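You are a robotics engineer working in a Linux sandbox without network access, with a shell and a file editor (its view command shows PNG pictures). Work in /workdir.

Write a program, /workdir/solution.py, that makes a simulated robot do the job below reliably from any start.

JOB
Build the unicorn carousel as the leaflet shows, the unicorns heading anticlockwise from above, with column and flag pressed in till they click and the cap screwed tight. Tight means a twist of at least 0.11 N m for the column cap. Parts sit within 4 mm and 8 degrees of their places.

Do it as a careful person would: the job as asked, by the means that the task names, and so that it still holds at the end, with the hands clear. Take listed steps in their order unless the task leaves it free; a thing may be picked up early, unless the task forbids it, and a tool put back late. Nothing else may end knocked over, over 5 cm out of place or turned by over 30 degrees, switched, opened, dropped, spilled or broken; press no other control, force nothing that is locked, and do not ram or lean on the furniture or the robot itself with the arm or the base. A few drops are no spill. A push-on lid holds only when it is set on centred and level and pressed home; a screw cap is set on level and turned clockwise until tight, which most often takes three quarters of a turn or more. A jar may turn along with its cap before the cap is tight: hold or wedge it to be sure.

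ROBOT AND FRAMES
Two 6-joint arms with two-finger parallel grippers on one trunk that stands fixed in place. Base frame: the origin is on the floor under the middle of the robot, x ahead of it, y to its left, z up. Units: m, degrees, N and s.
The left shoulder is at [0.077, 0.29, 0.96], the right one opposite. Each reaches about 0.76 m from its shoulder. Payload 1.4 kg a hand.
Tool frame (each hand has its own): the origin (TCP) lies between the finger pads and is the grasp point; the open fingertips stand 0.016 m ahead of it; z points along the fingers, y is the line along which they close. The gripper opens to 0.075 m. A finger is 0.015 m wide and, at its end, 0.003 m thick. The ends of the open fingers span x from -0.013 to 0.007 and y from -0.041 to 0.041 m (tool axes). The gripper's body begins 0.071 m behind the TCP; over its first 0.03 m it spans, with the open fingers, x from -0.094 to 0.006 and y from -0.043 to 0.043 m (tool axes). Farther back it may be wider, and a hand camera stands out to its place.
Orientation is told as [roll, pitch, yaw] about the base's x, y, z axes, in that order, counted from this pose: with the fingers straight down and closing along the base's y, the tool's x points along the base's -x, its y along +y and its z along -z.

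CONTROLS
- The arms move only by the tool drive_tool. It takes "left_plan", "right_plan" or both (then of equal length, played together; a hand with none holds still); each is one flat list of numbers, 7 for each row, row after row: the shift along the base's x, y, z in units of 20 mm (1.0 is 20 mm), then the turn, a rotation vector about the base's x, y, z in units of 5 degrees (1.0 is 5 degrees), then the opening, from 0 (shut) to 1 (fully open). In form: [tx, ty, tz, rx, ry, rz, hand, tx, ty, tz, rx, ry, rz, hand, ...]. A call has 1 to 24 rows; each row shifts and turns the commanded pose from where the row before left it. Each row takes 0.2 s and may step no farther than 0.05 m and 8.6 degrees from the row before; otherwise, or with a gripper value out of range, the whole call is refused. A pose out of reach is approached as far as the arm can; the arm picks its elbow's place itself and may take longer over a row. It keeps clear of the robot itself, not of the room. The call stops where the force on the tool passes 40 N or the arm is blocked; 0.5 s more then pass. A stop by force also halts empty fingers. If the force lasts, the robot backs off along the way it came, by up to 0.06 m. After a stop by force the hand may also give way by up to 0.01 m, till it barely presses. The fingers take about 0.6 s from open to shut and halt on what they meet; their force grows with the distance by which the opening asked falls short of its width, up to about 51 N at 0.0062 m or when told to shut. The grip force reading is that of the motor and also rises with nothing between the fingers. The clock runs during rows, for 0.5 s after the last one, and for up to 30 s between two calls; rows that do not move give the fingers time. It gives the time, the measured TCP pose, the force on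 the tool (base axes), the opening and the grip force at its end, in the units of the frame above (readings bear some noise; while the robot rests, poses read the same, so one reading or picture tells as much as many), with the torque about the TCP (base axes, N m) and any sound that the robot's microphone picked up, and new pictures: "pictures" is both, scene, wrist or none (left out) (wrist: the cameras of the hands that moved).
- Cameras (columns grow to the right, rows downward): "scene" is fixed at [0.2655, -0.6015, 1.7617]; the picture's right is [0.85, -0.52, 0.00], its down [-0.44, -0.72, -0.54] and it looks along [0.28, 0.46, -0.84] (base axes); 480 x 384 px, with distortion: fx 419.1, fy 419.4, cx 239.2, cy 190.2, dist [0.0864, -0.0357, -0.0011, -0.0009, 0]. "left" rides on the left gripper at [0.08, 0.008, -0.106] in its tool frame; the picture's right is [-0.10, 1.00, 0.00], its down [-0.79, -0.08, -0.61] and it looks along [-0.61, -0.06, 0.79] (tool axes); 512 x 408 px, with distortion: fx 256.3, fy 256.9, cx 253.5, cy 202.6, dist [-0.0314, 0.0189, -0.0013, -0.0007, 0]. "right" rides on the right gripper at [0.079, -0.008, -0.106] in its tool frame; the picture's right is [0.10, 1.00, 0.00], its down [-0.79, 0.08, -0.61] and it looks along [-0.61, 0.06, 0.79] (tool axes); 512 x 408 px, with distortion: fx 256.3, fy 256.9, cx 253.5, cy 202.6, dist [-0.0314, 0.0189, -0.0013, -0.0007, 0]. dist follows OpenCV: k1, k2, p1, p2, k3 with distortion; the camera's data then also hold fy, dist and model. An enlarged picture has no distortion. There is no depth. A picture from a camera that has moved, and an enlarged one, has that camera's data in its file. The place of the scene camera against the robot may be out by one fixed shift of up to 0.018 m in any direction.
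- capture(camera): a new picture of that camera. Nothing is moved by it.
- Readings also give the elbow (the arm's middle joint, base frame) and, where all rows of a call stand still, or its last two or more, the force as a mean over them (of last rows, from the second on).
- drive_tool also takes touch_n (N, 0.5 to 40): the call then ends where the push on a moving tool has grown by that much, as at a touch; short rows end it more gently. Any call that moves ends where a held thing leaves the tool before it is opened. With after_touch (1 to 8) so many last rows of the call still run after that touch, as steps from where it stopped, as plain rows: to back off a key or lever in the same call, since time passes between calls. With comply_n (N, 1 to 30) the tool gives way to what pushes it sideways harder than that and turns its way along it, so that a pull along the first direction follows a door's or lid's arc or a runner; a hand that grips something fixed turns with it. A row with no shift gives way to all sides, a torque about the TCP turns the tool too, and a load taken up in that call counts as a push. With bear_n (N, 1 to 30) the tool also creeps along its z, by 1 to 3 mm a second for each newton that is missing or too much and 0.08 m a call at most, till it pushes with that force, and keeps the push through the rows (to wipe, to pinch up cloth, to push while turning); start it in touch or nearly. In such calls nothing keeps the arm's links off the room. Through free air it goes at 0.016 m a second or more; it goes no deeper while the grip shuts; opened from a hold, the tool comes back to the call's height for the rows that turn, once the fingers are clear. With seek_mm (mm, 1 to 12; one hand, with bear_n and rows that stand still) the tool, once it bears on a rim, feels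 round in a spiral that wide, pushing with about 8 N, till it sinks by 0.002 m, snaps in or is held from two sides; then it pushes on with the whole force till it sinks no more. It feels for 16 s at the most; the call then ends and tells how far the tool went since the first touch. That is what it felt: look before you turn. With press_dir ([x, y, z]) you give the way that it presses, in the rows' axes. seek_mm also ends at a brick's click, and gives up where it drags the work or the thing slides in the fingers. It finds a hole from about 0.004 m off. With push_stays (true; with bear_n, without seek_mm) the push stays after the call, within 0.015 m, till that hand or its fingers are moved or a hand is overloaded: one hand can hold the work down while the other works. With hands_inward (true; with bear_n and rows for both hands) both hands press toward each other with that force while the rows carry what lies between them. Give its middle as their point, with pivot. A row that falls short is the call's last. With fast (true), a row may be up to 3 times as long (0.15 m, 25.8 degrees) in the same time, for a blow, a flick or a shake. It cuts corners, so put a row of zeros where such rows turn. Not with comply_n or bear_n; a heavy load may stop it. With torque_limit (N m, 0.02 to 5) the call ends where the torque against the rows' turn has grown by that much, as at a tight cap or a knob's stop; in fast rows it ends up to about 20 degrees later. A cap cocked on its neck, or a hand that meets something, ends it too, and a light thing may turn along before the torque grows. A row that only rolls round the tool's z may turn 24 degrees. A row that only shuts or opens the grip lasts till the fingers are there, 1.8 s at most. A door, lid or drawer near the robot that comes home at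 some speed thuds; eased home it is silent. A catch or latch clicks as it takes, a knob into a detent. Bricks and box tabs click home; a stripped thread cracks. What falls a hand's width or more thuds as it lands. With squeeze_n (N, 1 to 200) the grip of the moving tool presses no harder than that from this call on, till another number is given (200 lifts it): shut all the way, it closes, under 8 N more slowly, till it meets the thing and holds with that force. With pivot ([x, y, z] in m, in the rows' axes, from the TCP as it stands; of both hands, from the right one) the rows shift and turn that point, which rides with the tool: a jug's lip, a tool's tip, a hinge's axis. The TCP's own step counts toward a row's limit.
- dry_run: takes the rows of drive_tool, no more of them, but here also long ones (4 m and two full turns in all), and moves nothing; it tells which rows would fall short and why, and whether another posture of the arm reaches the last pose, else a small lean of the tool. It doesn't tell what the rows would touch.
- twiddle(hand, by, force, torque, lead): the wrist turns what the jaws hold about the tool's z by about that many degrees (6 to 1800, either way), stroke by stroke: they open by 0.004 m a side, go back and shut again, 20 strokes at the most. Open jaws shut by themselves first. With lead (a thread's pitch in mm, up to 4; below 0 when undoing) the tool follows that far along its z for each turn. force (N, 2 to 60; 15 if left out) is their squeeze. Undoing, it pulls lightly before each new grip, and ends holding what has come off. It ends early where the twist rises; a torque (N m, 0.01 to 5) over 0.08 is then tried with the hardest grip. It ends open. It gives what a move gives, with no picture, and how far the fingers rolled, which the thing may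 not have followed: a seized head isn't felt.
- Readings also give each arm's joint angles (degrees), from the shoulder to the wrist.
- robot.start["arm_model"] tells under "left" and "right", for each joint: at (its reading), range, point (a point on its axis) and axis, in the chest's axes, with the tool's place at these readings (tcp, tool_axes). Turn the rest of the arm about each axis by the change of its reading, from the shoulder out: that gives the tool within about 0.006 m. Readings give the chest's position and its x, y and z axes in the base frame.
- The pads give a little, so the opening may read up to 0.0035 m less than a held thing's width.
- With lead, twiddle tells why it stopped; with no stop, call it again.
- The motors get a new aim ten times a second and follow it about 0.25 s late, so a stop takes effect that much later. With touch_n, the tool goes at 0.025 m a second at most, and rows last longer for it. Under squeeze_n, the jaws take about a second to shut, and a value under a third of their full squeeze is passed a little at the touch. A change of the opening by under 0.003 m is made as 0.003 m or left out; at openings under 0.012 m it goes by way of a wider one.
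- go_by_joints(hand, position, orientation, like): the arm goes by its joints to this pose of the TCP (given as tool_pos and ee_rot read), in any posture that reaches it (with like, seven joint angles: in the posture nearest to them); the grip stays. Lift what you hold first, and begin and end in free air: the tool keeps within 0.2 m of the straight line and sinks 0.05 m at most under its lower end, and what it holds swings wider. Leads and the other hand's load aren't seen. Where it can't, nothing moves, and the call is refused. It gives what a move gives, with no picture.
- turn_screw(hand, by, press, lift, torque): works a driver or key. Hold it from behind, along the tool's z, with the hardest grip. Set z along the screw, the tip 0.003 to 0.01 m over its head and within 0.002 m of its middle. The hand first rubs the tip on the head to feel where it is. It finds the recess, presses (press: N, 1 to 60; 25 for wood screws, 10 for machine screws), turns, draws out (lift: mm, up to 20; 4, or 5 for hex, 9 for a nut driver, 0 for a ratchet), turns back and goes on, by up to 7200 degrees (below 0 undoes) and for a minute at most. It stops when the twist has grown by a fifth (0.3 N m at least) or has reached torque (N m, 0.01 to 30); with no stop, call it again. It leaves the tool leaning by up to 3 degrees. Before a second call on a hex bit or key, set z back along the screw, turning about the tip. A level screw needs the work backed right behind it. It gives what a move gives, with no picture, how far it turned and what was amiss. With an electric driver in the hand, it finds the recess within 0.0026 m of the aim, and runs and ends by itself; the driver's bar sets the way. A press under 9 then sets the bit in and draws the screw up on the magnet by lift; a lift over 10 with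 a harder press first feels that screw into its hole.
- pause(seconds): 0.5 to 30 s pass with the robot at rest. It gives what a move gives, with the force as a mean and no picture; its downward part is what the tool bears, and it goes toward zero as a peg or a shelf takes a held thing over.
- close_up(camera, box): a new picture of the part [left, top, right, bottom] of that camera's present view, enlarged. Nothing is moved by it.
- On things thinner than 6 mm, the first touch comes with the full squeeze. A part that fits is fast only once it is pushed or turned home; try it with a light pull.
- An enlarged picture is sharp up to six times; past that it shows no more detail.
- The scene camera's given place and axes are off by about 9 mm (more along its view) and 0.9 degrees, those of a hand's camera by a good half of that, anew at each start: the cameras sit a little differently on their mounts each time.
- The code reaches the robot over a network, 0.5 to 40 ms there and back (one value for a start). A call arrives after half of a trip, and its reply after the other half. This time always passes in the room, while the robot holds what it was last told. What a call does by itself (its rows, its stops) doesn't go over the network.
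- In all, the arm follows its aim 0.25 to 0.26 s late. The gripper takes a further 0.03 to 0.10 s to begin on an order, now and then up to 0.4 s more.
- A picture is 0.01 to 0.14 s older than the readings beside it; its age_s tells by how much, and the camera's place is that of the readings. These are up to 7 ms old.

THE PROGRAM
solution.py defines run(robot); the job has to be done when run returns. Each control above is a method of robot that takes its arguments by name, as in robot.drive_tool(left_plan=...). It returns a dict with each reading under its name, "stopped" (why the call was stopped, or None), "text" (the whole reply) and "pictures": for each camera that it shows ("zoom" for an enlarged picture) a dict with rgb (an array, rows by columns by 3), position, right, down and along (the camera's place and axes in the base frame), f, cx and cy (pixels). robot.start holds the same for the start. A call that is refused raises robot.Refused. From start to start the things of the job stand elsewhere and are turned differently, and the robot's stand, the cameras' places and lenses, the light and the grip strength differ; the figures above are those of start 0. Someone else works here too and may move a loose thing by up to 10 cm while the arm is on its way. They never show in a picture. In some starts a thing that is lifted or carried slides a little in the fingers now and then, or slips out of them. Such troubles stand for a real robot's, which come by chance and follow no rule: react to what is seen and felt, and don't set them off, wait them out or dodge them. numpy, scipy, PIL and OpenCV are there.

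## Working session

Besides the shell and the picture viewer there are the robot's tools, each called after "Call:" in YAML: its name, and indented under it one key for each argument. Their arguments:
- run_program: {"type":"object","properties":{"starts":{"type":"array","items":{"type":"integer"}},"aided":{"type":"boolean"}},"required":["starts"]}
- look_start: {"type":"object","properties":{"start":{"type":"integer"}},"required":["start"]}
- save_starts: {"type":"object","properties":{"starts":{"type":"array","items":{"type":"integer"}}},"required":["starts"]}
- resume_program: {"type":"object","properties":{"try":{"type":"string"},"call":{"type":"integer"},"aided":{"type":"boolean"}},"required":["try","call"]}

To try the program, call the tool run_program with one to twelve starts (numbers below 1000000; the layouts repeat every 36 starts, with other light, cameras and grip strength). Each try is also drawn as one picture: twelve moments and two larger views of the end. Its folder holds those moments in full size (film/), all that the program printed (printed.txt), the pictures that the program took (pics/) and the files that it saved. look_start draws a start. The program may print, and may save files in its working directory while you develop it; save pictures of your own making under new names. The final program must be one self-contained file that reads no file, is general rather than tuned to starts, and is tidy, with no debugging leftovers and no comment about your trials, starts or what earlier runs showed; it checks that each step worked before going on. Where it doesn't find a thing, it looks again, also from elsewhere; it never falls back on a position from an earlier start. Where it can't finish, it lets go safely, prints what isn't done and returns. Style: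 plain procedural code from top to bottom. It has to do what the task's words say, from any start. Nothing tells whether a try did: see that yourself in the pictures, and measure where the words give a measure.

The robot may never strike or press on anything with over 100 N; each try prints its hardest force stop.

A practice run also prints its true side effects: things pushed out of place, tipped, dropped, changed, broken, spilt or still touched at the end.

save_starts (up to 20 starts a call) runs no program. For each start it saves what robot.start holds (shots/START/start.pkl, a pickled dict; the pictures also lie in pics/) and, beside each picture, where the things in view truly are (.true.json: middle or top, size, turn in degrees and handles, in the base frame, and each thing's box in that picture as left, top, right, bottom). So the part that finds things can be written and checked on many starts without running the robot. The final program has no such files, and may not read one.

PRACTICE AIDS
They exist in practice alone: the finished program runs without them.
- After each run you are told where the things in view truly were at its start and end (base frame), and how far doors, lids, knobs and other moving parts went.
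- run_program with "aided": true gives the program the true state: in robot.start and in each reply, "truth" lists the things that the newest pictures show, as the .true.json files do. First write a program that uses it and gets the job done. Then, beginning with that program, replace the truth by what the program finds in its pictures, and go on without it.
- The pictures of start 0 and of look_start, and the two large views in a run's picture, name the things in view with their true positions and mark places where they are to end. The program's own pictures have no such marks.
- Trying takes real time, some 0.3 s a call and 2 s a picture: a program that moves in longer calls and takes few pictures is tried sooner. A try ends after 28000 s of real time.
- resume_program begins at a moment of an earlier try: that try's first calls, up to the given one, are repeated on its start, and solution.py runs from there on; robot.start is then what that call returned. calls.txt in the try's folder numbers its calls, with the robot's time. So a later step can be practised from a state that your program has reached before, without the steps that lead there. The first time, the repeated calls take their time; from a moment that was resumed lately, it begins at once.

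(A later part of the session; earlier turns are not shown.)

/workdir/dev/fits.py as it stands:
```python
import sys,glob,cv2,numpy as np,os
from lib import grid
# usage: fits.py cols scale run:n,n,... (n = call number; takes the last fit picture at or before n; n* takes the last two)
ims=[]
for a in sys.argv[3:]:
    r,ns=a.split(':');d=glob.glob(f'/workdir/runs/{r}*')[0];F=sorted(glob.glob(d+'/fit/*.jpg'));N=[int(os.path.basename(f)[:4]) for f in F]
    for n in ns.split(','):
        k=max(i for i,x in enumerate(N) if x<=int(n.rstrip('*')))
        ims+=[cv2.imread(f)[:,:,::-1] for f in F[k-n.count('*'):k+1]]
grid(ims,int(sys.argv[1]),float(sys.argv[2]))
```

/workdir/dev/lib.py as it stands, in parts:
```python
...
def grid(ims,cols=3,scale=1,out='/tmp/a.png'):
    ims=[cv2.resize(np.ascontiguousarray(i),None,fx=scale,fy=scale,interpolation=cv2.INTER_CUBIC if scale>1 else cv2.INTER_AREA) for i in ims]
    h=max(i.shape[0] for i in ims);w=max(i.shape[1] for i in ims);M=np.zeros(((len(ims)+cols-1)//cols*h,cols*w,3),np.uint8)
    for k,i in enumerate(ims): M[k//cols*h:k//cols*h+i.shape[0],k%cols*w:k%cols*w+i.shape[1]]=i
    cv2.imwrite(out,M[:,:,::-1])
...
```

View /tmp/a.png

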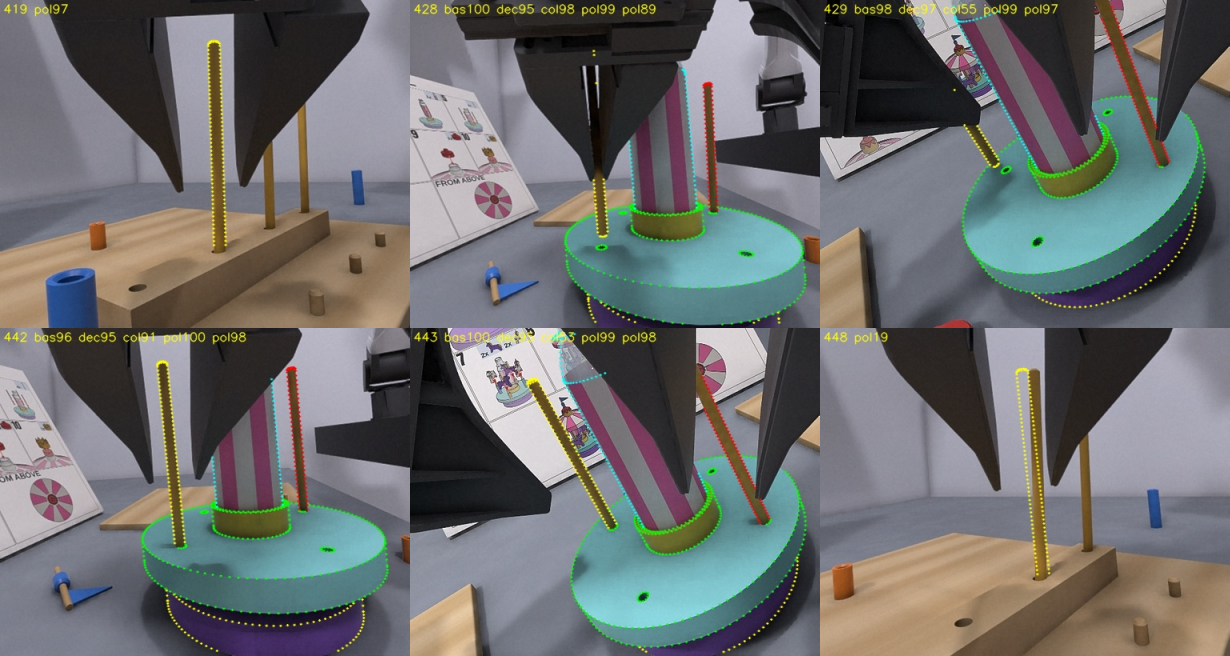

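```bash
cd /workdir && ./lg 067_start12 'axle|aim|settled|watch|plunge|look |in hand|  poles|gap' 150 140 700 | head -110
```

```text
[144|366] recognise long straw share 0.84 colours 0.42 [ 444.9 -293.3  767. ] lean 0.1 moved 5.0
[148|375] recognise short straw share 0.77 colours 0.94 [540.6 -82.9 748.7] lean 1.1 moved 2.3
[148|375] saved s01
[148|375] room canopy 0.4
[148|375] room cap 0.3
[148|375] room crown 0.3
[148|375] room flag inf
[148|375] plan flag left 0.6
[152|390] take flag left share 0.84 colours 0.95 [ 0.4  0.6 -0.2][-0.21 -0.61 -0.26]
[155|396]   width 10.8 29.0 [-0.8  0.7 -1.3][0.05 0.2  0.13]
[165|419] recognise flag share 0.87 colours 0.94 [443.6 314.8 753.7] lean 96.8 moved 2.1
[165|419] room long straw 2.2
[165|419] room short straw 0.3
[165|419] room long straw 0.2
[165|419] room short straw 0.5
[165|419] saved s02
[165|419] PUT disc real 347
[165|419] plan disc right 1.8
[169|431] take disc right share 0.89 colours 0.95 [ 0.4  1.4 -0. ][-0.24  0.37 -0.  ]
[173|440]   width 48.0 17.1 [ 0.5 -0.3  0.6][-0.02 -0.44  0.05]
[177|454] right [42.87 39.86 93.96  9.77 -1.56 -1.01]
[193|470] lower 0.0 5.9 [2.2 2.2 5.9][ 0.52 -0.43  0.01] [ 0.6   0.5   5.3  -0.12  0.07 -0.02]
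[195|470] engage [ 2.59  0.17 -1.19]
[211|488] lower 0.0 0.6 [-0.3  0.7  0.6][ 0.1  -0.16  0.18] [ 2.5   2.3  -0.7  -0.07  0.01 -0.06]
[213|488] engage [ 0.47  0.57 -6.27]
[214|490] lower 1 0.0 [-0.7 -0.2  0. ][ 0.27 -0.28  0.  ] [-0.7  -0.3   3.6  -0.03  0.07 -0.04]
[216|490] seat 1 [ 0.13 -0.1  -0.14]
[220|494] ON share 0.91 colours 0.97 of 0.96 [-0.5  0.4  0.2][ 0.11 -0.82 -4.58]
[220|494] saved w01
[220|494] saved s03
[220|494] PUT deck real 406
[220|494] plan deck right 0.3
[224|507] take deck right share 0.83 colours 0.80 [ 0.6  0.6 -0. ][ 0.09  0.07 -0.04]
[228|515]   width 50.4 34.8 [ 0.1 -0.3  0.9][-0.83  0.09 -0.96]
[231|526] right [ 42.82  32.5  116.72 -25.03  -1.16   0.  ]
[247|544] lower 2 0.3 [-0.2  0.4  0.3][ 0.12 -0.05 -0.22] [-0.5  -1.    5.3  -0.06  0.2   0.02]
[249|544] seat 2 [-0.4   0.32  0.25]
[253|548] ON share 0.83 colours 0.85 of 0.87 [-0.3  1.   0.6][-0.1   0.26  0.02]
[253|548] saved w02
[253|548] saved s04
[253|548] PUT column real 446
[253|548] plan column right 4.0
[258|563] take column right share 0.65 colours 0.48 [-2.6 -0.5  2.7][ 0.24 -1.39 -0.03]
[262|573]   width 40.7 17.4 [-0.4 -0.2 -2.6][ 0.12 -0.53  0.3 ]
[263|575] MISHAP no clear way for the right arm
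[269|592]   spin found 6 [49. 43. 23. -4.]
[271|600] MISHAP the column cannot be put on with this grip
[287|638] recognise column share 0.83 colours 0.41 [ 272.4 -168.7  765.8] lean 81.9 moved 118.5
[287|638] plan column right 1.8
[291|648] take column right share 0.70 colours 0.59 [-3.1 -0.1 -0. ][ 0.41 -0.45  0.05]
[295|658]   width 40.0 16.8 [-0.5 -0.1 -1.2][0.36 0.07 0.16]
[299|670] right [ 34.19  28.63 112.01 -14.05 -31.37 -20.61]
[380|738] MISHAP the column does not go on
[396|777] recognise column share 0.74 colours -0.01 [332.6 154.3 820.2] lean 0.6 moved 6.5
[410|811] recognise column share 0.76 colours 0.15 [331.7 153.5 820.7] lean 0.4 moved 6.2
[410|811] plan column left 1.2
[413|818] take column left share 0.69 colours 0.42 [ 0.8 -1.   0.2][-0.74 -0.27 -0.01]
[417|828]   width 40.7 16.3 [ 1.6 -0.7  2.2][-0.39 -0.48 -0.22]
[421|841] left [-32.8   25.44  92.33  36.03   0.49  -0.31]
[440|863] lower 0.0 4.4 [ 0.8 -0.8  4.4][-0.02 -0.57 -0.11] [-3.2   2.5   1.9   0.06 -0.01  0.04]
[442|863] engage [-0.19  0.6  -2.49]
[457|880] lower 1.5 1.2 [1.1 0.3 1.2][-0.14 -0.34  0.19] [ 2.1  -1.1   4.5   0.04  0.07 -0.05]
[458|883] EVENT left ['heard: snap']
[458|883] press 17.5 [-0.04  5.88  4.08  5.15 -0.54  0.15] True [-4.7   2.7   2.7   0.   -0.09  0.  ]
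[460|883] seat 19 [-3.18  0.54  0.72]
[464|887] ON share 0.73 colours 0.38 of 0.49 [ 0.8 -0.4  2.5][-0.03 -1.59  1.31]
[464|887] saved w03
[464|887] saved s05
[464|887] choose pole 0.2 0.0
[464|887] PUT pole real 735
[464|887] plan pole left 0.2
[469|904] take pole left share 0.90 colours 0.95 [ 0.6 -1.1  2.3][-0.98  3.62 -0.01]
[472|911]   width 5.3 18.0 [-0.8  0.4  0.8][-0.33  0.58 -0.63]
[475|920] left [-52.99  22.47 127.5  -17.44 -41.6  -31.36]
[490|936] lower 0.8 -0.7 [ 0.2  0.1 -0.7][-0.01  0.13  0.01] [-0.2   0.    3.7   0.04  0.09 -0.03]
[492|936] seat 0.8 [-0.19 -0.02  0.06]
[496|940] ON share 0.92 colours 0.93 of 0.91 [ 0.6 -0.3  0.9][-0.94  0.95  1.08]
[496|940] saved w04
[496|940] choose pole 0.2 0.0
[496|940] PUT pole real 776
[496|940] plan pole left 0.2
[498|947] MISHAP no clear way for the left arm
[508|978] recognise pole share 0.67 colours 0.85 [ 309.5 -192.9  753.3] lean 75.8 moved 140.6
[508|978] choose pole 2.0 0.0
[508|978] plan pole right 1.8
[511|987] take pole right share 0.73 colours 0.87 [ 1.5 -0.4 -0.5][-0.31 -0.82 -0.03]
[515|996]   width 5.1 18.3 [2.6 1.2 0.4][-0.08 -0.82 -0.02]
[520|1012] right [ 59.85  55.38  80.15 -11.06  74.23  34.52]
[557|1064] lower 0.8 -4.8 [-1.5 -0.4 -4.8][-0.48  0.25  0.33] [-3.   -6.9   2.3   0.   -0.05 -0.02]
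[559|1064] seat 0.8 [ 0.09  0.23 -4.41]
[563|1069] ON share 0.92 colours 0.98 of 0.72 [-0.5  0.3 -0.7][-0.82  2.06  1.16]
[563|1069] saved w05
[563|1069] choose pole 0.2 0.0
[563|1069] PUT pole real 867
[563|1069] plan pole right 0.2
[568|1085] take pole right share 0.91 colours 0.95 [-0.1 -0.9  3.4][ 1.72 -2.36  0.02]
[570|1090]   width 5.1 19.2 [-0.2  0.8  0.8][-0.02  0.07  0.49]
[574|1104] right [ 29.23  32.11 111.08 -15.2  -26.91 -18.31]
[588|1122] lower 0.8 -0.7 [ 0.6 -0.3 -0.7][-0.1  -0.04 -0.3 ] [ 1.1  -1.3   3.8   0.    0.13  0.01]
[590|1122] seat 0.8 [-0.32  0.02  0.47]
[594|1127] ON share 0.66 colours 0.68 of 0.33 [-1.3  1.1  0.3][-1.35 -0.9   0.05]
[594|1127] saved w06
[594|1127] choose pole 0.2 0.0
[594|1127] PUT pole real 915
[594|1127] plan pole right 0.2
[598|1140] take pole right share 0.74 colours 0.00 [-1.9  1.4  2. ][ 1.49 -0.14  0.01]
[598|1140] MISHAP the pole is not where it was
[611|1176] recognise pole share 0.33 colours -0.43 [ 379.8 -331.3  811.3] lean 7.7 moved 18.0
[625|1211] recognise pole share 0.44 colours 0.14 [ 351.9 -364.9  810.9] lean 62.5 moved 42.9
[630|1222] recognise pole share 0.34 colours 0.10 [ 377.1 -327.9  752.7] lean 89.9 moved 71.3
```

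View /workdir/runs/067_start12/film.png

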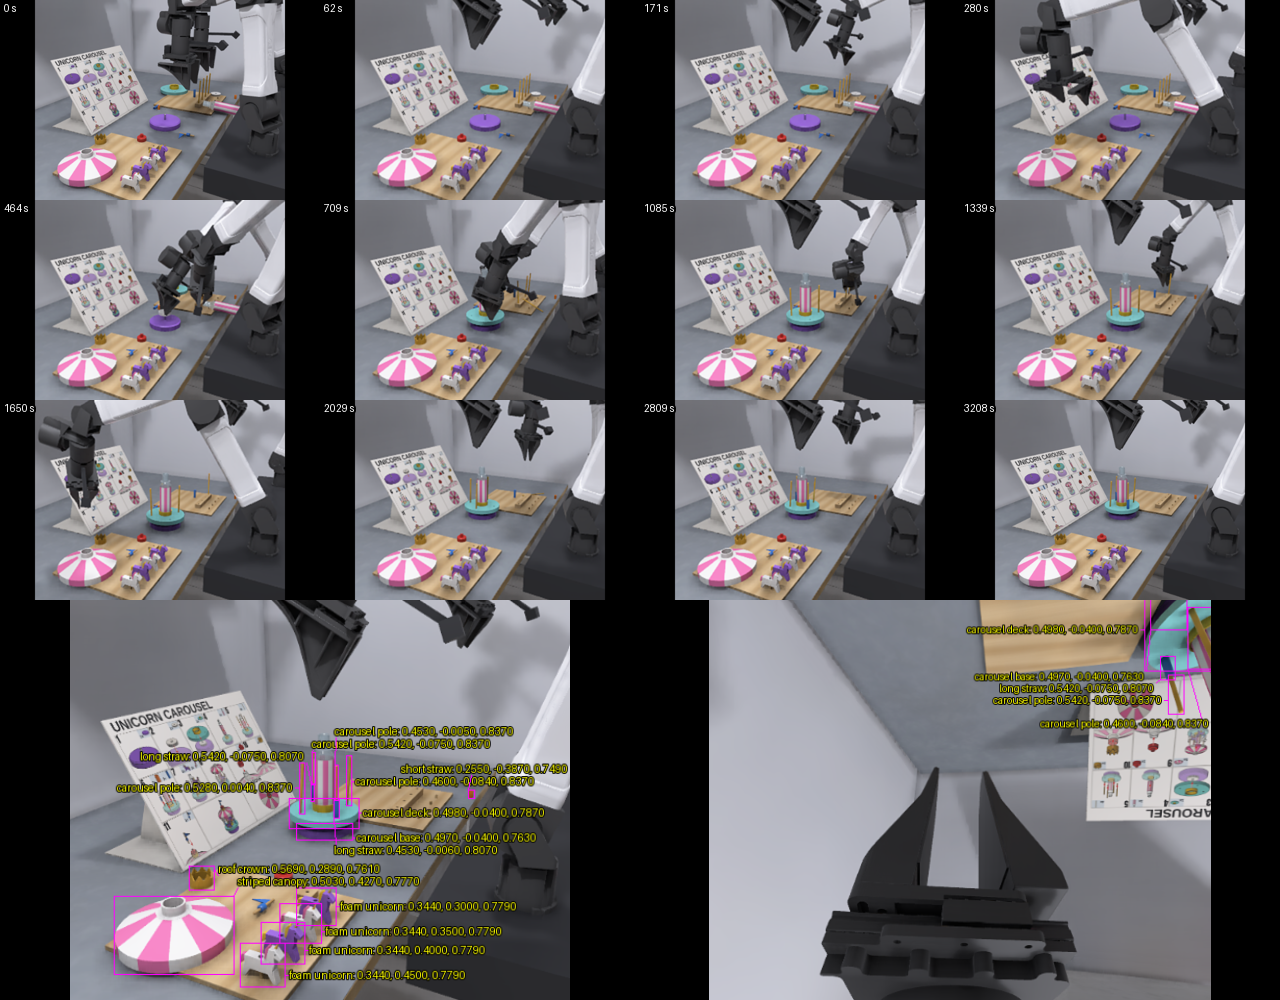

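```bash
cd /workdir && ./lg 067_start12 'xxxx' 170 299 330 | head -40; ./lg 067_start12 'axle|aim|settled|watch|plunge|look |in hand|  poles|gap' 150 630 1085 | head -60
```

```text
[299|670] watch seen 1.00 1.00 across 0.99 [-195.8   89.8  108.5]
[299|670] right [ 34.19  28.63 112.01 -14.05 -31.37 -20.61]
[301|670]   axle 0.84 0.93 [239 352] base [-0.4  0.9  0.7][-0.04  0.1  -0.  ] cam [-0.4  0.4 -0.3][-0.04 -0.05  0.02] deck [-0.13 -0.17]
[301|670] look column [0.62 0.65] [97 65] [ 1.1  0.1 -1.4][-0.66  0.1  -0.  ]
[301|670] aim 0 [ -1.    0.9 -14.5][ 0.64 -0.07  0.01]
[305|679]   settled [-0.  -0.5 -0.4][ 0.09  0.22 -0.52]
[307|679]   axle 0.85 0.94 [222 312] base [-0.1  0.1  0.4][0.03 0.12 0.  ] cam [-0.5  0.4 -0.6][-0.08  0.01  0.04] deck [-0.26 -0.19]
[307|679] look column [0.68 0.62] [99 66] [ 0.  -0.1 -0.2][-0.11 -0.02  0.03]
[307|679] aim 1 [-0.  -0.5 -0.4][0.1  0.29 0.  ]
[308|681] plunge -0.3 [ 0.    0.37  0.   -0.   -0.01 -0.11] [-2.   -1.4   2.6   0.01  0.04 -0.09]
[310|681]   axle 0.86 0.93 [229 311] base [-0.  -0.   0.3][0.04 0.12 0.  ] cam [-0.3  0.3 -0.7][-0.09 -0.    0.04] deck [-0.29 -0.21]
[310|681] look column [0.62 0.63] [101  67] [-0.   0.1  0.1][0.04 0.03 0.1 ]
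[310|681] engage [-0.14 -0.59 -0.06] aimed [0.2 0.4] landed [0.6 0.2]
[311|684] plunge -0.3 [ 0.    0.03  0.    0.   -0.03 -0.09] [-4.   -2.9   3.6  -0.04  0.11 -0.06]
[313|684]   axle 0.87 0.93 [229 310] base [-0.  -0.1  0.1][ 0.01  0.11 -0.  ] cam [-0.5  0.3 -0.9][-0.09  0.05  0.03] deck [-0.39 -0.27]
[313|684] look column [0.66 0.66] [100  67] [ 0.  -0.   0.1][0.06 0.01 0.09]
[313|684] engage [-0.17 -0.57  0.  ] aimed [0.2 0.4] landed [0.6 0.2]
[316|686]   axle 0.86 0.92 [225 310] base [-0.1  0.3  0.7][0.01 0.13 0.  ] cam [-0.6  0.5 -0.4][-0.06  0.01  0.05] deck [-0.19 -0.22]
[316|686] look column [0.66 0.65] [101  68] [-0.1 -0.  -0.1][-0.04  0.02 -0.05]
[316|686] aim 0 [1.5 0.7 0.9][ 0.37 -0.14  0.01]
[317|688]   settled [-0.5 -0.7 -1. ][ 0.03  0.38 -0.01]
[319|688]   axle 0.84 0.94 [220 312] base [-0.   0.   0.7][0.02 0.15 0.  ] cam [-0.6  0.4 -0.4][-0.06 -0.    0.04] deck [-0.21 -0.21]
[319|688] look column [0.64 0.67] [98 66] [0.3 0.2 0. ][-0.01 -0.07  0.03]
[319|688] aim 1 [-0.6 -0.7 -0.9][0.08 0.42 0.  ]
[320|691] plunge -0.7 [ 0.    0.45 -0.    0.08  0.   -0.18] [-2.6  -1.5   2.7  -0.01  0.09 -0.04]
[322|691]   axle 0.87 0.93 [228 311] base [-0.1 -0.2  0.1][0.02 0.13 0.  ] cam [-0.7  0.3 -0.9][-0.09  0.05  0.01] deck [-0.35 -0.24]
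[322|691] look column [0.68 0.66] [99 68] [-0.1  0.   0.2][0.13 0.01 0.03]
[322|691] engage [-0.23 -0.52 -0.01] aimed [0.4 0.2] landed [0.6 0.1]
[323|693] plunge -0.2 [ 0.    0.04 -0.01 -0.   -0.02 -0.01] [-4.3  -2.7   2.6  -0.02  0.07 -0.07]
[325|693]   axle 0.87 0.93 [229 311] base [-0.1 -0.1  0. ][0.01 0.13 0.  ] cam [-0.8  0.4 -1. ][-0.1   0.06  0.03] deck [-0.45 -0.28]
[325|693] look column [0.66 0.65] [99 68] [0.  0.  0.1][ 0.02 -0.02  0.09]
[325|693] engage [-0.32 -0.57  0.01] aimed [0.4 0.2] landed [0.6 0.1]
[328|695]   axle 0.85 0.92 [224 307] base [0.3 0.6 1. ][0.02 0.16 0.  ] cam [-0.8  0.8 -0.3][-0.03 -0.01  0.06] deck [-0.19 -0.26]
[328|695] look column [0.55 0.63] [93 68] [-1.3  0.3 -0.1][0.11 0.75 0.01]
[328|695] aim 0 [4.2 1.5 0.6][ 0.45 -1.19  0.  ]
[329|698]   settled [-0.4 -0.3 -0.7][ 0.17  0.35 -0.47]
[630|1222] recognise pole share 0.34 colours 0.10 [ 377.1 -327.9  752.7] lean 89.9 moved 71.3
[634|1228] recognise pole share 0.41 colours 0.12 [ 321.9 -350.6  771.6] lean 80.3 moved 214.0
[675|1325] recognise pole share 0.00 colours -1.00 [ 316.2 -591.4  743.4] lean 89.6 moved 0.0
[679|1332] recognise pole share 0.54 colours 0.33 [ 414.3 -341.3  768.8] lean 77.4 moved 190.1
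[679|1332] choose pole 0.7 0.0
[679|1332] plan pole right 0.7
[682|1337] take pole right share 0.54 colours 0.87 [ 0.1  0.7 -0.1][-0.27 -0.52  0.24]
[685|1343]   width 0.0 45.2 [-0.7  0.5 -3.1][ 0.17  0.32 -0.16]
[685|1343] MISHAP the hand is not holding the pole properly
[699|1378] recognise pole share 0.32 colours 0.32 [ 332.5 -258.6  804.5] lean 82.7 moved 239.3
[712|1410] recognise pole share 0.10 colours -1.00 [ 482.6 -380.8  748.1] lean 81.8 moved 8.5
[716|1417] recognise pole share 0.37 colours 0.47 [ 444.  -167.2  745.4] lean 91.6 moved 247.2
[722|1433] recognise pole share 0.23 colours 0.46 [ 249.2 -195.8  740.1] lean 90.9 moved 135.0
[761|1516] recognise pole share 0.00 colours 0.27 [ 390.1 -383.7  743.6] lean 89.6 moved 136.8
[765|1521] recognise pole share 0.38 colours 0.82 [ 371.2 -401.1  765.4] lean 91.7 moved 135.3
[769|1525] recognise pole share 0.74 colours 0.30 [ 369.1 -358.6  775.4] lean 79.4 moved 108.0
[769|1525] choose pole 0.2 0.0
[769|1525] plan pole right 0.2
[773|1535] take pole right share 0.14 colours 0.23 [-2.6  2.   1.2][ 1.86 -0.45  0.05]
[773|1535] MISHAP the pole is not where it was
[787|1575] recognise pole share 0.19 colours 0.29 [ 340.4 -218.7  786.6] lean 79.4 moved 258.2
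[798|1594] recognise pole share 0.34 colours 0.63 [ 396.1 -102.8  759.7] lean 79.1 moved 166.2
[802|1598] recognise pole share 0.38 colours 0.94 [ 363.9 -167.5  758.3] lean 76.2 moved 103.2
[809|1619] recognise pole share 0.29 colours -0.04 [ 363.7 -350.3  778.4] lean 83.4 moved 214.5
[850|1711] recognise pole share 0.57 colours 0.38 [ 412.6 -302.9  840.2] lean 72.7 moved 83.4
[850|1711] choose pole 0.2 0.0
[850|1711] plan pole right 0.2
[853|1718] take pole right share 0.27 colours 0.22 [-0.7 -1.2 -0.9][-0.11  2.1  -3.21]
[853|1718] MISHAP the pole is not where it was
[865|1753] recognise pole share 0.34 colours -0.11 [ 382.7 -320.5  778.2] lean 74.4 moved 88.5
[879|1786] recognise pole share 0.34 colours -0.50 [ 372.  -287.6  747.2] lean 87.1 moved 31.0
[883|1790] recognise pole share 0.00 colours 1.00 [ 489.  -222.   745.2] lean 88.7 moved 81.1
[887|1794] recognise pole share 0.43 colours 0.27 [ 433.5 -298.2  805.7] lean 71.5 moved 44.2
[926|1872] recognise pole share 0.30 colours 0.28 [ 407.8 -283.   810.5] lean 71.8 moved 73.9
[930|1876] recognise pole share 0.59 colours 0.16 [ 392.1 -313.1  866.9] lean 16.4 moved 153.8
[930|1876] choose pole 0.2 0.0
[930|1876] plan pole right 0.2
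[933|1882] take pole right share 0.54 colours 0.52 [-0.7  0.5 -1.2][ 1.4   2.24 -0.76]
[938|1893]   width 4.6 19.1 [-0.1  0.4 -0.6][ 1.22 -0.64  0.39]
[942|1908] right [ 61.79  33.25 119.66 -44.41  41.54  17.47]
[944|1908]   spin found -16 [72. 72. 58. -4.]
[958|1936]   spin found 6 [171. 159. 125.   7.]
[966|1949]   spin found 5 [166. 162. 122.  11.]
[977|1966]   spin found 5 [141. 132. 104.  12.]
[988|1978]   spin found 6 [128. 119. 103.  26.]
[996|1994]   spin found 9 [62. 61. 56. 18.]
[1000|2002]   spin found 8 [60. 60. 57. 43.]
[1000|2002] MISHAP a straight move is out of reach
[1012|2037]   spin found 6 [179. 174. 153.   2.]
[1017|2051] recognise pole share 0.66 colours 0.59 [ 370.3 -368.9  748.3] lean 88.4 moved 119.5
[1017|2051] choose pole 6.1 0.0
[1017|2051] plan pole right 0.5
[1020|2063] take pole right share 0.60 colours 0.87 [-1.4  1.  -0. ][ 0.15 -0.16 -0.03]
[1025|2074]   width 5.1 18.9 [ 4.5 -3.1  0. ][-1.3  -0.35  0.04]
[1030|2092] right [ 58.81  44.56  90.86  41.76  63.76 -92.3 ]
[1054|2122] lower 0.0 -2.6 [-0.6 -1.  -2.6][0.17 0.02 0.01] [-0.2  -0.1   1.5  -0.06  0.04  0.04]
[1056|2122] engage [-0.24 -0.16 -9.83]
[1057|2124] lower 0.8 -1.3 [-0.2 -0.1 -1.3][ 0.06 -0.05 -0.07] [-2.2  -5.1   2.4   0.   -0.03  0.  ]
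[1059|2124] seat 0.8 [ 0.01 -0.08 -0.61]
[1063|2129] ON share 0.90 colours 0.95 of 0.95 [-0.7  0.2 -0.7][ 0.28 -0.09 -0.78]
```

```bash
cd /workdir && ./py fits.py 4 0.62 '067_start12:258,291,300,301,469,511,568,598'
```

```text
(no output)
```

View /tmp/a.png

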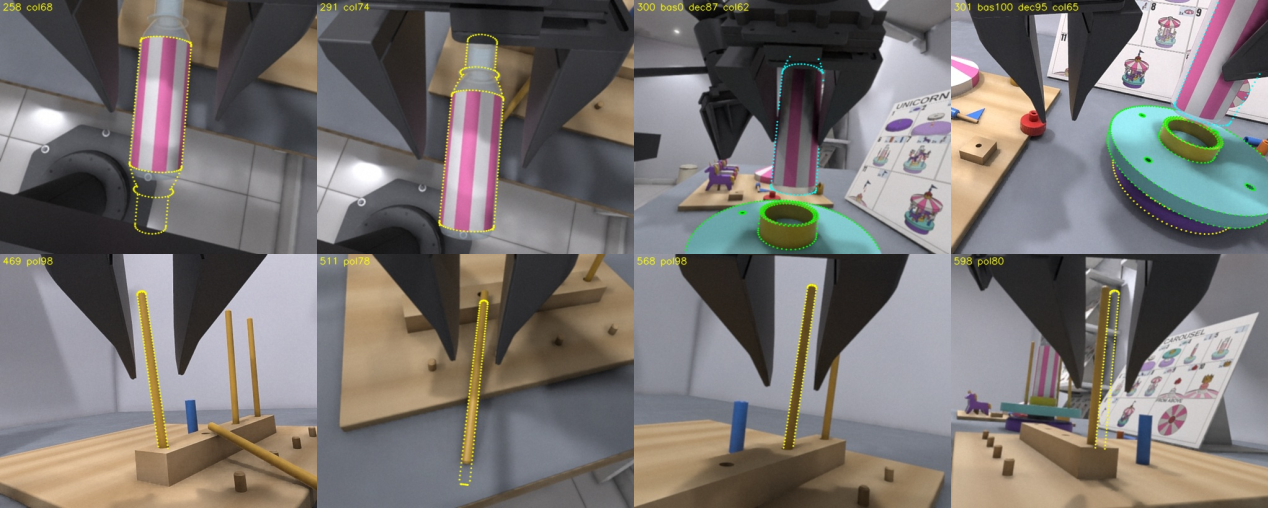

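```bash
cd /workdir && ./lg 067_start12 'axle|aim |settled|watch|look |in hand|  poles|gap' 150 330 460 | grep -E "engage|lower"; grep -E "recognise column" runs/067_start12/log.txt | head -2; echo; ./lg 067_start13 'xxx' 190 925 962 | cut -c1-190 | tail -32
```

```text
[337|702] engage [0.44 0.45 0.03] aimed [-0.7 -0.1] landed [-0.6  0.1]
[340|705] engage [0.45 0.36 0.01] aimed [-0.7 -0.1] landed [-0.5  0.1]
[350|714] engage [-0.54 -0.76  0.1 ] aimed [0.7 0. ] landed [0.9 0. ]
[353|716] engage [-0.54 -0.8   0.24] aimed [0.7 0. ] landed [1.  0.1]
[362|724] engage [-0.39 -0.09  0.08] aimed [ 0.2 -0. ] landed [ 0.3 -0.3]
[365|726] engage [-0.46 -0.11  0.2 ] aimed [ 0.2 -0. ] landed [ 0.4 -0.3]
[374|734] engage [ 0.04 -0.62  0.23] aimed [0.4 0.3] landed [0.5 0.4]
[377|736] engage [ 0.02 -0.63  0.18] aimed [0.4 0.3] landed [0.5 0.4]
[436|858] engage [-0.36  1.86  0.23] aimed [-0.7  0.3] landed [1.8 0.6]
[439|860] engage [-0.46  1.65 -1.03] aimed [-0.7  0.3] landed [1.6 0.7]
[440|863] lower 0.0 4.4 [ 0.8 -0.8  4.4][-0.02 -0.57 -0.11] [-3.2   2.5   1.9   0.06 -0.01  0.04]
[442|863] engage [-0.19  0.6  -2.49]
[453|874] engage [ 0.66 -0.72 -1.47] aimed [-0.6 -0. ] landed [-0.6 -0.8]
[456|876] engage [ 0.71 -1.39 -3.91] aimed [-0.6 -0. ] landed [-1.2 -1. ]
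[457|880] lower 1.5 1.2 [1.1 0.3 1.2][-0.14 -0.34  0.19] [ 2.1  -1.1   4.5   0.04  0.07 -0.05]
[105|243] recognise column share 0.71 colours 0.45 [ 231.6 -178.7  759.5] lean 97.6 moved 1.7
[287|638] recognise column share 0.83 colours 0.41 [ 272.4 -168.7  765.8] lean 81.9 moved 118.5

[947|1881]   axle 0.52 0.55 [295 266] base [0.5 0.2 1.1][ 0.05 -0.03  0.  ] cam [ 0.5  0.  -0.2][-0.05 -0.03  0.05] deck [ 0.57 -0.75]
[947|1881]   axle 0.52 0.55 [299 290] base [ 0.3 -0.6  0.6][-0.02 -0.02 -0.  ] cam [ 0.1 -0.6 -0.6][ 0.07 -0.11 -0.07] deck [-0.54 -0.08]
[947|1881]   spin found 2 [50. 49. 37. -4.]
[947|1881]   poles 0.07[0.1 0.1] 0.30[ 0.2 -0.8] 0.19[-0.2 -0.3] 0.14[ 0.2 -0.3]
[947|1881]   axle 0.52 0.58 [284 254] base [0.  0.1 0.8][ 0.01 -0.01  0.  ] cam [ 0.3 -0.2 -0.1][ 0.02  0.01 -0.01] deck [ 0.1  -0.19]
[947|1881]   axle 0.52 0.58 [284 254] base [0.  0.1 0.8][ 0.01 -0.01  0.  ] cam [ 0.3 -0.2 -0.1][ 0.02  0.01 -0.01] deck [ 0.1  -0.19]
[947|1881]   axle 0.51 0.57 [298 262] base [-0.1 -0.1  0.4][-0.02 -0.    0.  ] cam [ 0.1 -0.3  0.1][ 0.11 -0.01 -0.1 ] deck [-0.3   0.21]
[947|1881]   axle 0.48 0.53 [299 278] base [0.1 0.3 1. ][ 0.03 -0.01 -0.  ] cam [ 0.2 -0.  -0.3][-0.02 -0.    0.03] deck [ 0.5  -0.43]
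[947|1881]   axle 0.56 0.57 [286 257] base [0.2 0.6 0.2][ 0.02 -0.02  0.  ] cam [ 0.1 -0.5 -0.9][ 0.2  -0.08 -0.1 ] deck [ 0.18 -0.38]
[947|1881]   axle 0.51 0.57 [305 253] base [-0.  -0.2  0.5][-0.01 -0.01 -0.  ] cam [ 0.1 -0.4 -0. ][ 0.11 -0.02 -0.07] deck [-0.28  0.11]
[947|1881] look canopy [0.26 0.27] [252 226] [ 0.8 -0.1  2.5][ 1.46 -0.67  0.01]
[947|1881]   poles 0.04[0.2 0.2] 0.24[ 0.3 -0.8] 0.20[-0.3 -0.5] 0.15[ 0.3 -0.3]
[947|1881] ON share 0.26 colours 0.45 of 0.45 [ 0.8 -0.1  2.5][ 1.46 -0.67  0.01]
[947|1881]   axle 0.52 0.58 [285 249] base [-0.2 -0.3  0.6][ 0.03 -0.02  0.  ] cam [ 0.1 -0.3 -0.2][ 0.05 -0.01 -0.04] deck [ 0.14 -0.22]
[947|1881]   axle 0.52 0.58 [285 250] base [-0.1 -0.2  0.4][ 0.03 -0.02  0.  ] cam [ 0.  -0.4 -0.3][ 0.11 -0.04 -0.07] deck [ 0.17 -0.26]
[947|1881]   axle 0.50 0.57 [299 257] base [-0.2 -0.7  0.2][-0.02 -0.02  0.  ] cam [-0.3 -0.4 -0.6][ 0.11 -0.09 -0.13] deck [-0.53 -0.01]
[947|1881]   axle 0.53 0.59 [287 250] base [-0.2 -0.4  0.3][ 0.01 -0.02  0.  ] cam [-0.3 -0.4  0.2][ 0.12 -0.04 -0.1 ] deck [-0.25  0.09]
[947|1881]   axle 0.53 0.56 [289 268] base [-0.3 -0.7  0.4][-0.01 -0.   -0.  ] cam [-0.2 -0.5  0.2][ 0.1  -0.03 -0.07] deck [-0.32  0.15]
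[947|1881]   axle 0.51 0.57 [287 251] base [-0.1 -0.4  0.4][-0.   -0.03 -0.  ] cam [-0.3 -0.3 -0.1][ 0.12 -0.06 -0.09] deck [-0.35 -0.21]
[947|1881] look canopy [0.27 0.27] [275 251] [ 4.6 -0.3 -5.6][ 0.75 -1.41 -0.34]
[947|1881]   poles 0.05[0.3 0.2] 0.28[ 0.2 -1. ] 0.19[-0.2 -0.5] 0.16[ 0.4 -0.2]
[947|1881] ON share 0.26 colours 0.47 of 0.45 [ 4.8  0.1 26.4][ 0.75 -1.41 -0.34]
[947|1881]   axle 0.53 0.59 [288 251] base [-0.1 -0.2  0.7][ 0.01 -0.01  0.  ] cam [-0.  -0.1  0.1][ 0.03  0.01 -0.01] deck [-0.18  0.02]
[947|1881]   axle 0.53 0.59 [288 250] base [-0.1 -0.3  0.7][ 0.01 -0.01  0.  ] cam [-0.1 -0.   0.2][ 0.03  0.   -0.01] deck [-0.16  0.01]
[947|1881]   axle 0.54 0.54 [290 271] base [0.1 0.4 0.4][ 0.03 -0.02 -0.  ] cam [ 0.  -0.4 -1. ][ 0.13 -0.06 -0.03] deck [ 0.35 -0.45]
[947|1881]   axle 0.55 0.53 [287 278] base [0.1 0.3 1.1][ 0.04 -0.02  0.  ] cam [ 0.3  0.2 -0.5][-0.02 -0.01  0.01] deck [ 0.57 -0.65]
[947|1881]   axle 0.51 0.58 [290 254] base [-0.1 -0.2  0.6][-0.01 -0.02  0.  ] cam [-0.2 -0.1 -0.5][ 0.05 -0.04 -0.03] deck [-0.31 -0.18]
[947|1881]   axle 0.52 0.58 [289 252] base [-0.1 -0.3  0.8][-0.   -0.01 -0.  ] cam [-0.  -0.1  0.2][ 0.04  0.   -0.02] deck [-0.16 -0.04]
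[947|1881] look canopy [0.07 0.24] [284 261] [-0.2 -0.3 -1.9][-2.16  0.56  0.03]
[947|1881]   poles 0.07[0.4 0.2] 0.29[ 0.3 -1. ] 0.19[ 0.  -0.5] 0.16[0.9 0.1]
[947|1881] ON share 0.15 colours 0.24 of 0.45 [ 0.3  0.6 66.1][-2.16  0.56  0.03]
[952|1900] recognise canopy share 0.35 colours 0.14 [682.4 314.2 741.7] lean 23.5 moved 424.2
```

```bash
cd /workdir && ./py fits.py 4 0.62 '067_start13:936*,940*,949*,954,956'; ls runs/067_start13/fit | sed 's/.jpg//' | awk '$1>=930 && $1<=970' | tr '\n' ' '
```

```text
0932 0933 0935 0936 0939 0940 0945 0947 0949 0952 0963 0965 0968 0970 
```

View /tmp/a.png

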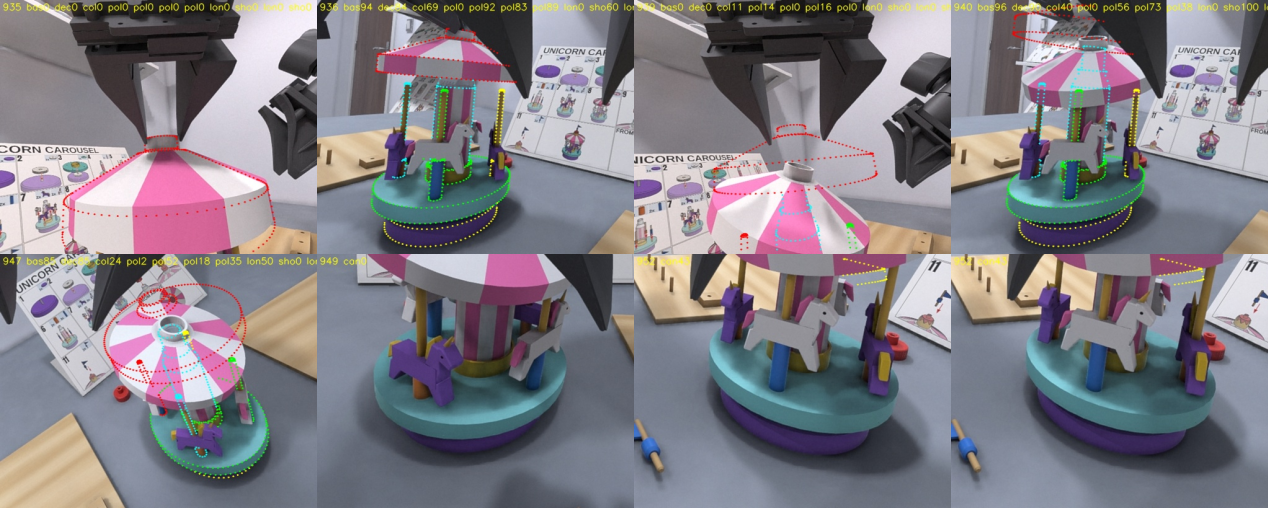

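```bash
cd /workdir && ./lg 067_start13 'axle|  poles' 170 913 941 | head -40; cat > dev/o9.py <<'E'
from lib import *
import glob
F=sorted(glob.glob('/workdir/runs/067_start13/pics/*.png'))
print(len(F),F[:2])
import re
sel=[f for f in F if any(k in f for k in ('0935','0939','0940','0945','0947','935_','939_','940_','945_','947_'))]
print(sel)
E
./py o9.py; ls runs/067_start13/pics | tail -3; ./py fits.py 2 1.2 '067_start13:939,940,945,947'
```

```text
[913|1811] look white unicorn [0.89 0.78] [134  90] [-0.7  0.6 -0.5][-1.36  0.51  1.35]
[913|1811] ON share 0.81 colours 0.62 of 0.80 [-0.7  0.6 -0.5][-1.36  0.51  1.35]
[913|1811] saved w15
[913|1811] saved s08
[913|1811] PUT canopy real 1597
[913|1811] plan canopy left 0.4
[917|1822] gap -0.0
[917|1822] take canopy left share 0.88 colours 0.52 [ 1.5  0.8 -0.6][-0.02  0.42  0.  ]
[921|1831]   width 29.1 1.6 [-2.1 -0.5 -0.1][-0.48  1.03 -0.32]
[924|1842] watch seen 1.00 1.00 across 0.96 [-174.1 -287.9   74.1]
[924|1842] left [-43.59   5.81 106.73   7.28   0.55  -0.62]
[926|1842]   spin found 2 [101.  97.  92.  20.]
[926|1842] look canopy [0.5 0.9] [187 105] [ 1.3  2.9 -5.4][ 2.74  2.04 -0.98]
[926|1842] aim 0 [ -8.7   0.6 -51.7][-2.87 -2.19  0.02]
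[931|1854]   settled [-0.5 -0.2  0.9][-0.16 -0.92 -0.09]
[933|1854] look canopy [0.44 0.69] [187 153] [-0.4 -0.7  0.1][0.01 0.11 0.26]
[933|1854] aim 1 [ 1.   0.3 -0.9][-0.19 -0.71 -0.  ]
[934|1857]   settled [ 0.4 -0.3 -0.9][-0.43 -0.49  0.1 ]
[936|1857] look canopy [0.42 0.7 ] [187 151] [-0.1  0.2 -0.1][-0.07  0.04  0.15]
[936|1857] aim 2 [ 0.5 -0.7 -0.9][-0.33 -0.55 -0.  ]
[940|1862]   spin found -2 [65. 62. 54. 22.]
[940|1862] look canopy [0.19 0.25] [155 210] [-2.2 -2.4  2.6][ 1.34 -1.23 -0.01]
[940|1862] ON share 0.22 colours 0.34 of 0.45 [-2.2 -2.4  2.6][ 1.34 -1.23 -0.01]
[940|1862]   spin found -2 [67. 64. 56. 26.]
[940|1862] look canopy [0.19 0.27] [150 208] [-0.6 -2.8  0.8][ 1.59 -1.13  0.02]
[940|1862] ON share 0.23 colours 0.37 of 0.45 [-0.6 -2.8  2.8][ 1.59 -1.13  0.02]
[940|1862]   spin found -2 [71. 68. 59. 29.]
[940|1862] look canopy [0.17 0.3 ] [173 129] [-0.7  1.4 -0.1][-0.2   1.02 -0.01]
[940|1862] ON share 0.22 colours 0.00 of 0.45 [-0.6  1.7 67.9][-0.2   1.02 -0.01]
[940|1862] MISHAP the canopy is not in its place
613 ['/workdir/runs/067_start13/pics/000_left.png', '/workdir/runs/067_start13/pics/000_right.png']
[]
997_zoom.png
999_zoom.json
999_zoom.png
```

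View /tmp/a.png

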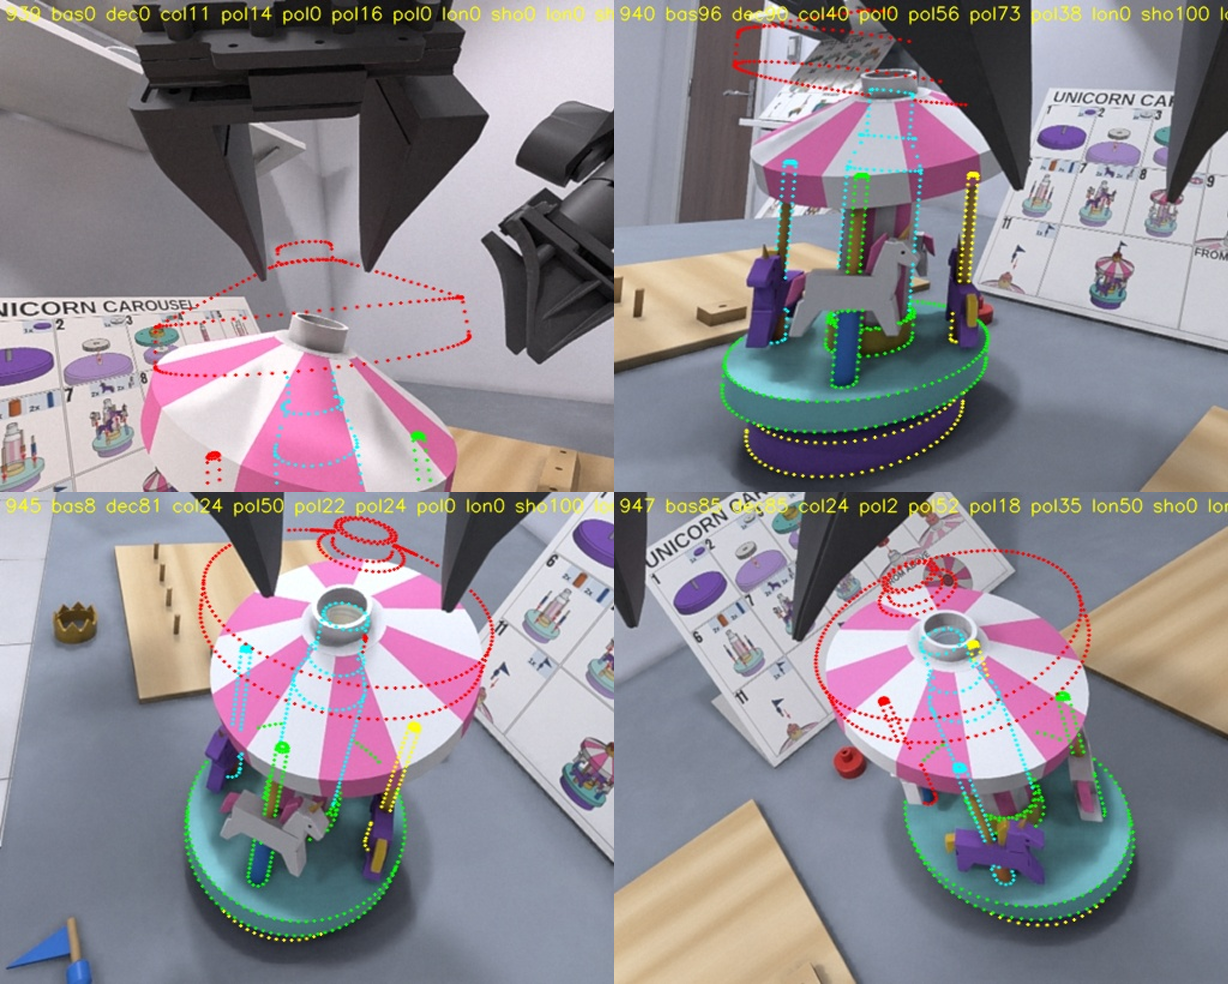

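```bash
cd /workdir && cat > dev/o9.py <<'E'
from lib import *
im=cv2.imread('/workdir/runs/067_start13/film.png')[600:1000,60:580]
im2=cv2.imread('/workdir/runs/067_start10/film.png')[600:1000,60:580]
grid([im[:,:,::-1],im2[:,:,::-1]],2,1.25)
E
./py o9.py; ls runs/067_start13/looks | tail -4;  grep -E "ON share" runs/067_start10/log.txt | tail -5; grep -E "take canopy|look canopy" -A1 runs/067_start10/log.txt | grep -E "width|look canopy"
```

```text
0909.pkl
0926.pkl
0933.pkl
0936.pkl
[998|1990] ON share 0.83 colours 0.85 of 0.71 [-0.3 -0.4 -1.5][-0.52 -0.37  1.49]
[1022|2035] ON share 0.80 colours 0.53 of 0.55 [-2.   2.1  0.8][-0.65 -0.3  -0.14]
[1063|2104] ON share 0.82 colours 0.97 of 0.97 [ 0.9 -0.9  0.6][ 0.28  0.16 -0.03]
[1304|2614] ON share 0.73 colours 0.95 of 0.93 [-0.7  0.7 -0.2][0.1  0.53 0.05]
[1344|2683] ON share 0.88 colours 0.82 of 0.55 [-0.6  2.8 -1. ][-0.63  0.01 -0.07]
[1005|2007]   width 30.2 1.7 [ 0.2  0.2 -0.6][-0.22  0.64 -0.28]
[1010|2020] look canopy [0.79 0.89] [231 107] [ 3.4 -2.6 -0.9][-0.28 -0.97 -1.9 ]
[1015|2028] look canopy [0.7 0.8] [231 174] [ 0.7 -0.4  0.2][-0.45  0.29  0.17]
[1018|2031] look canopy [0.76 0.78] [230 173] [ 0.1 -0.1 -0. ][-0.01 -0.07  0.22]
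[1022|2035] look canopy [0.82 0.83] [144 188] [-2.   2.1  0.8][-0.65 -0.3  -0.14]
```

View /tmp/a.png

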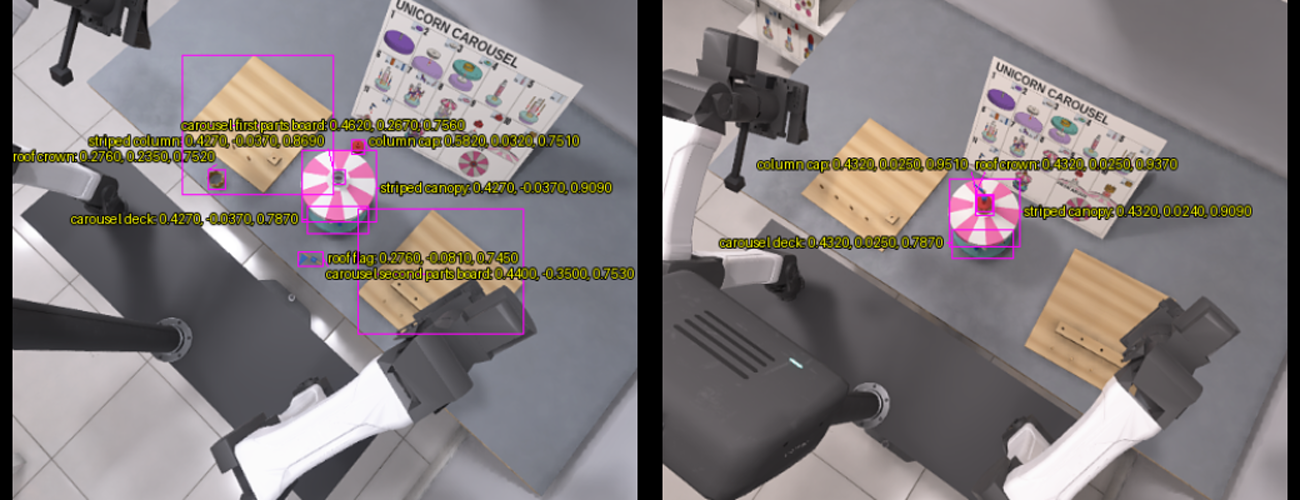

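```bash
cd /workdir && ./py fits.py 3 0.82 '067_start13:917,926,936' '067_start10:1002,1010,1022'; sed -n 917,939p runs/067_start13/calls.txt | cut -c1-100 | head -5
```

```text
917 1822.1 s close_up
918 1823.7 s drive_tool
919 1826.0 s drive_tool
920 1828.2 s drive_tool
921 1831.2 s drive_tool
```

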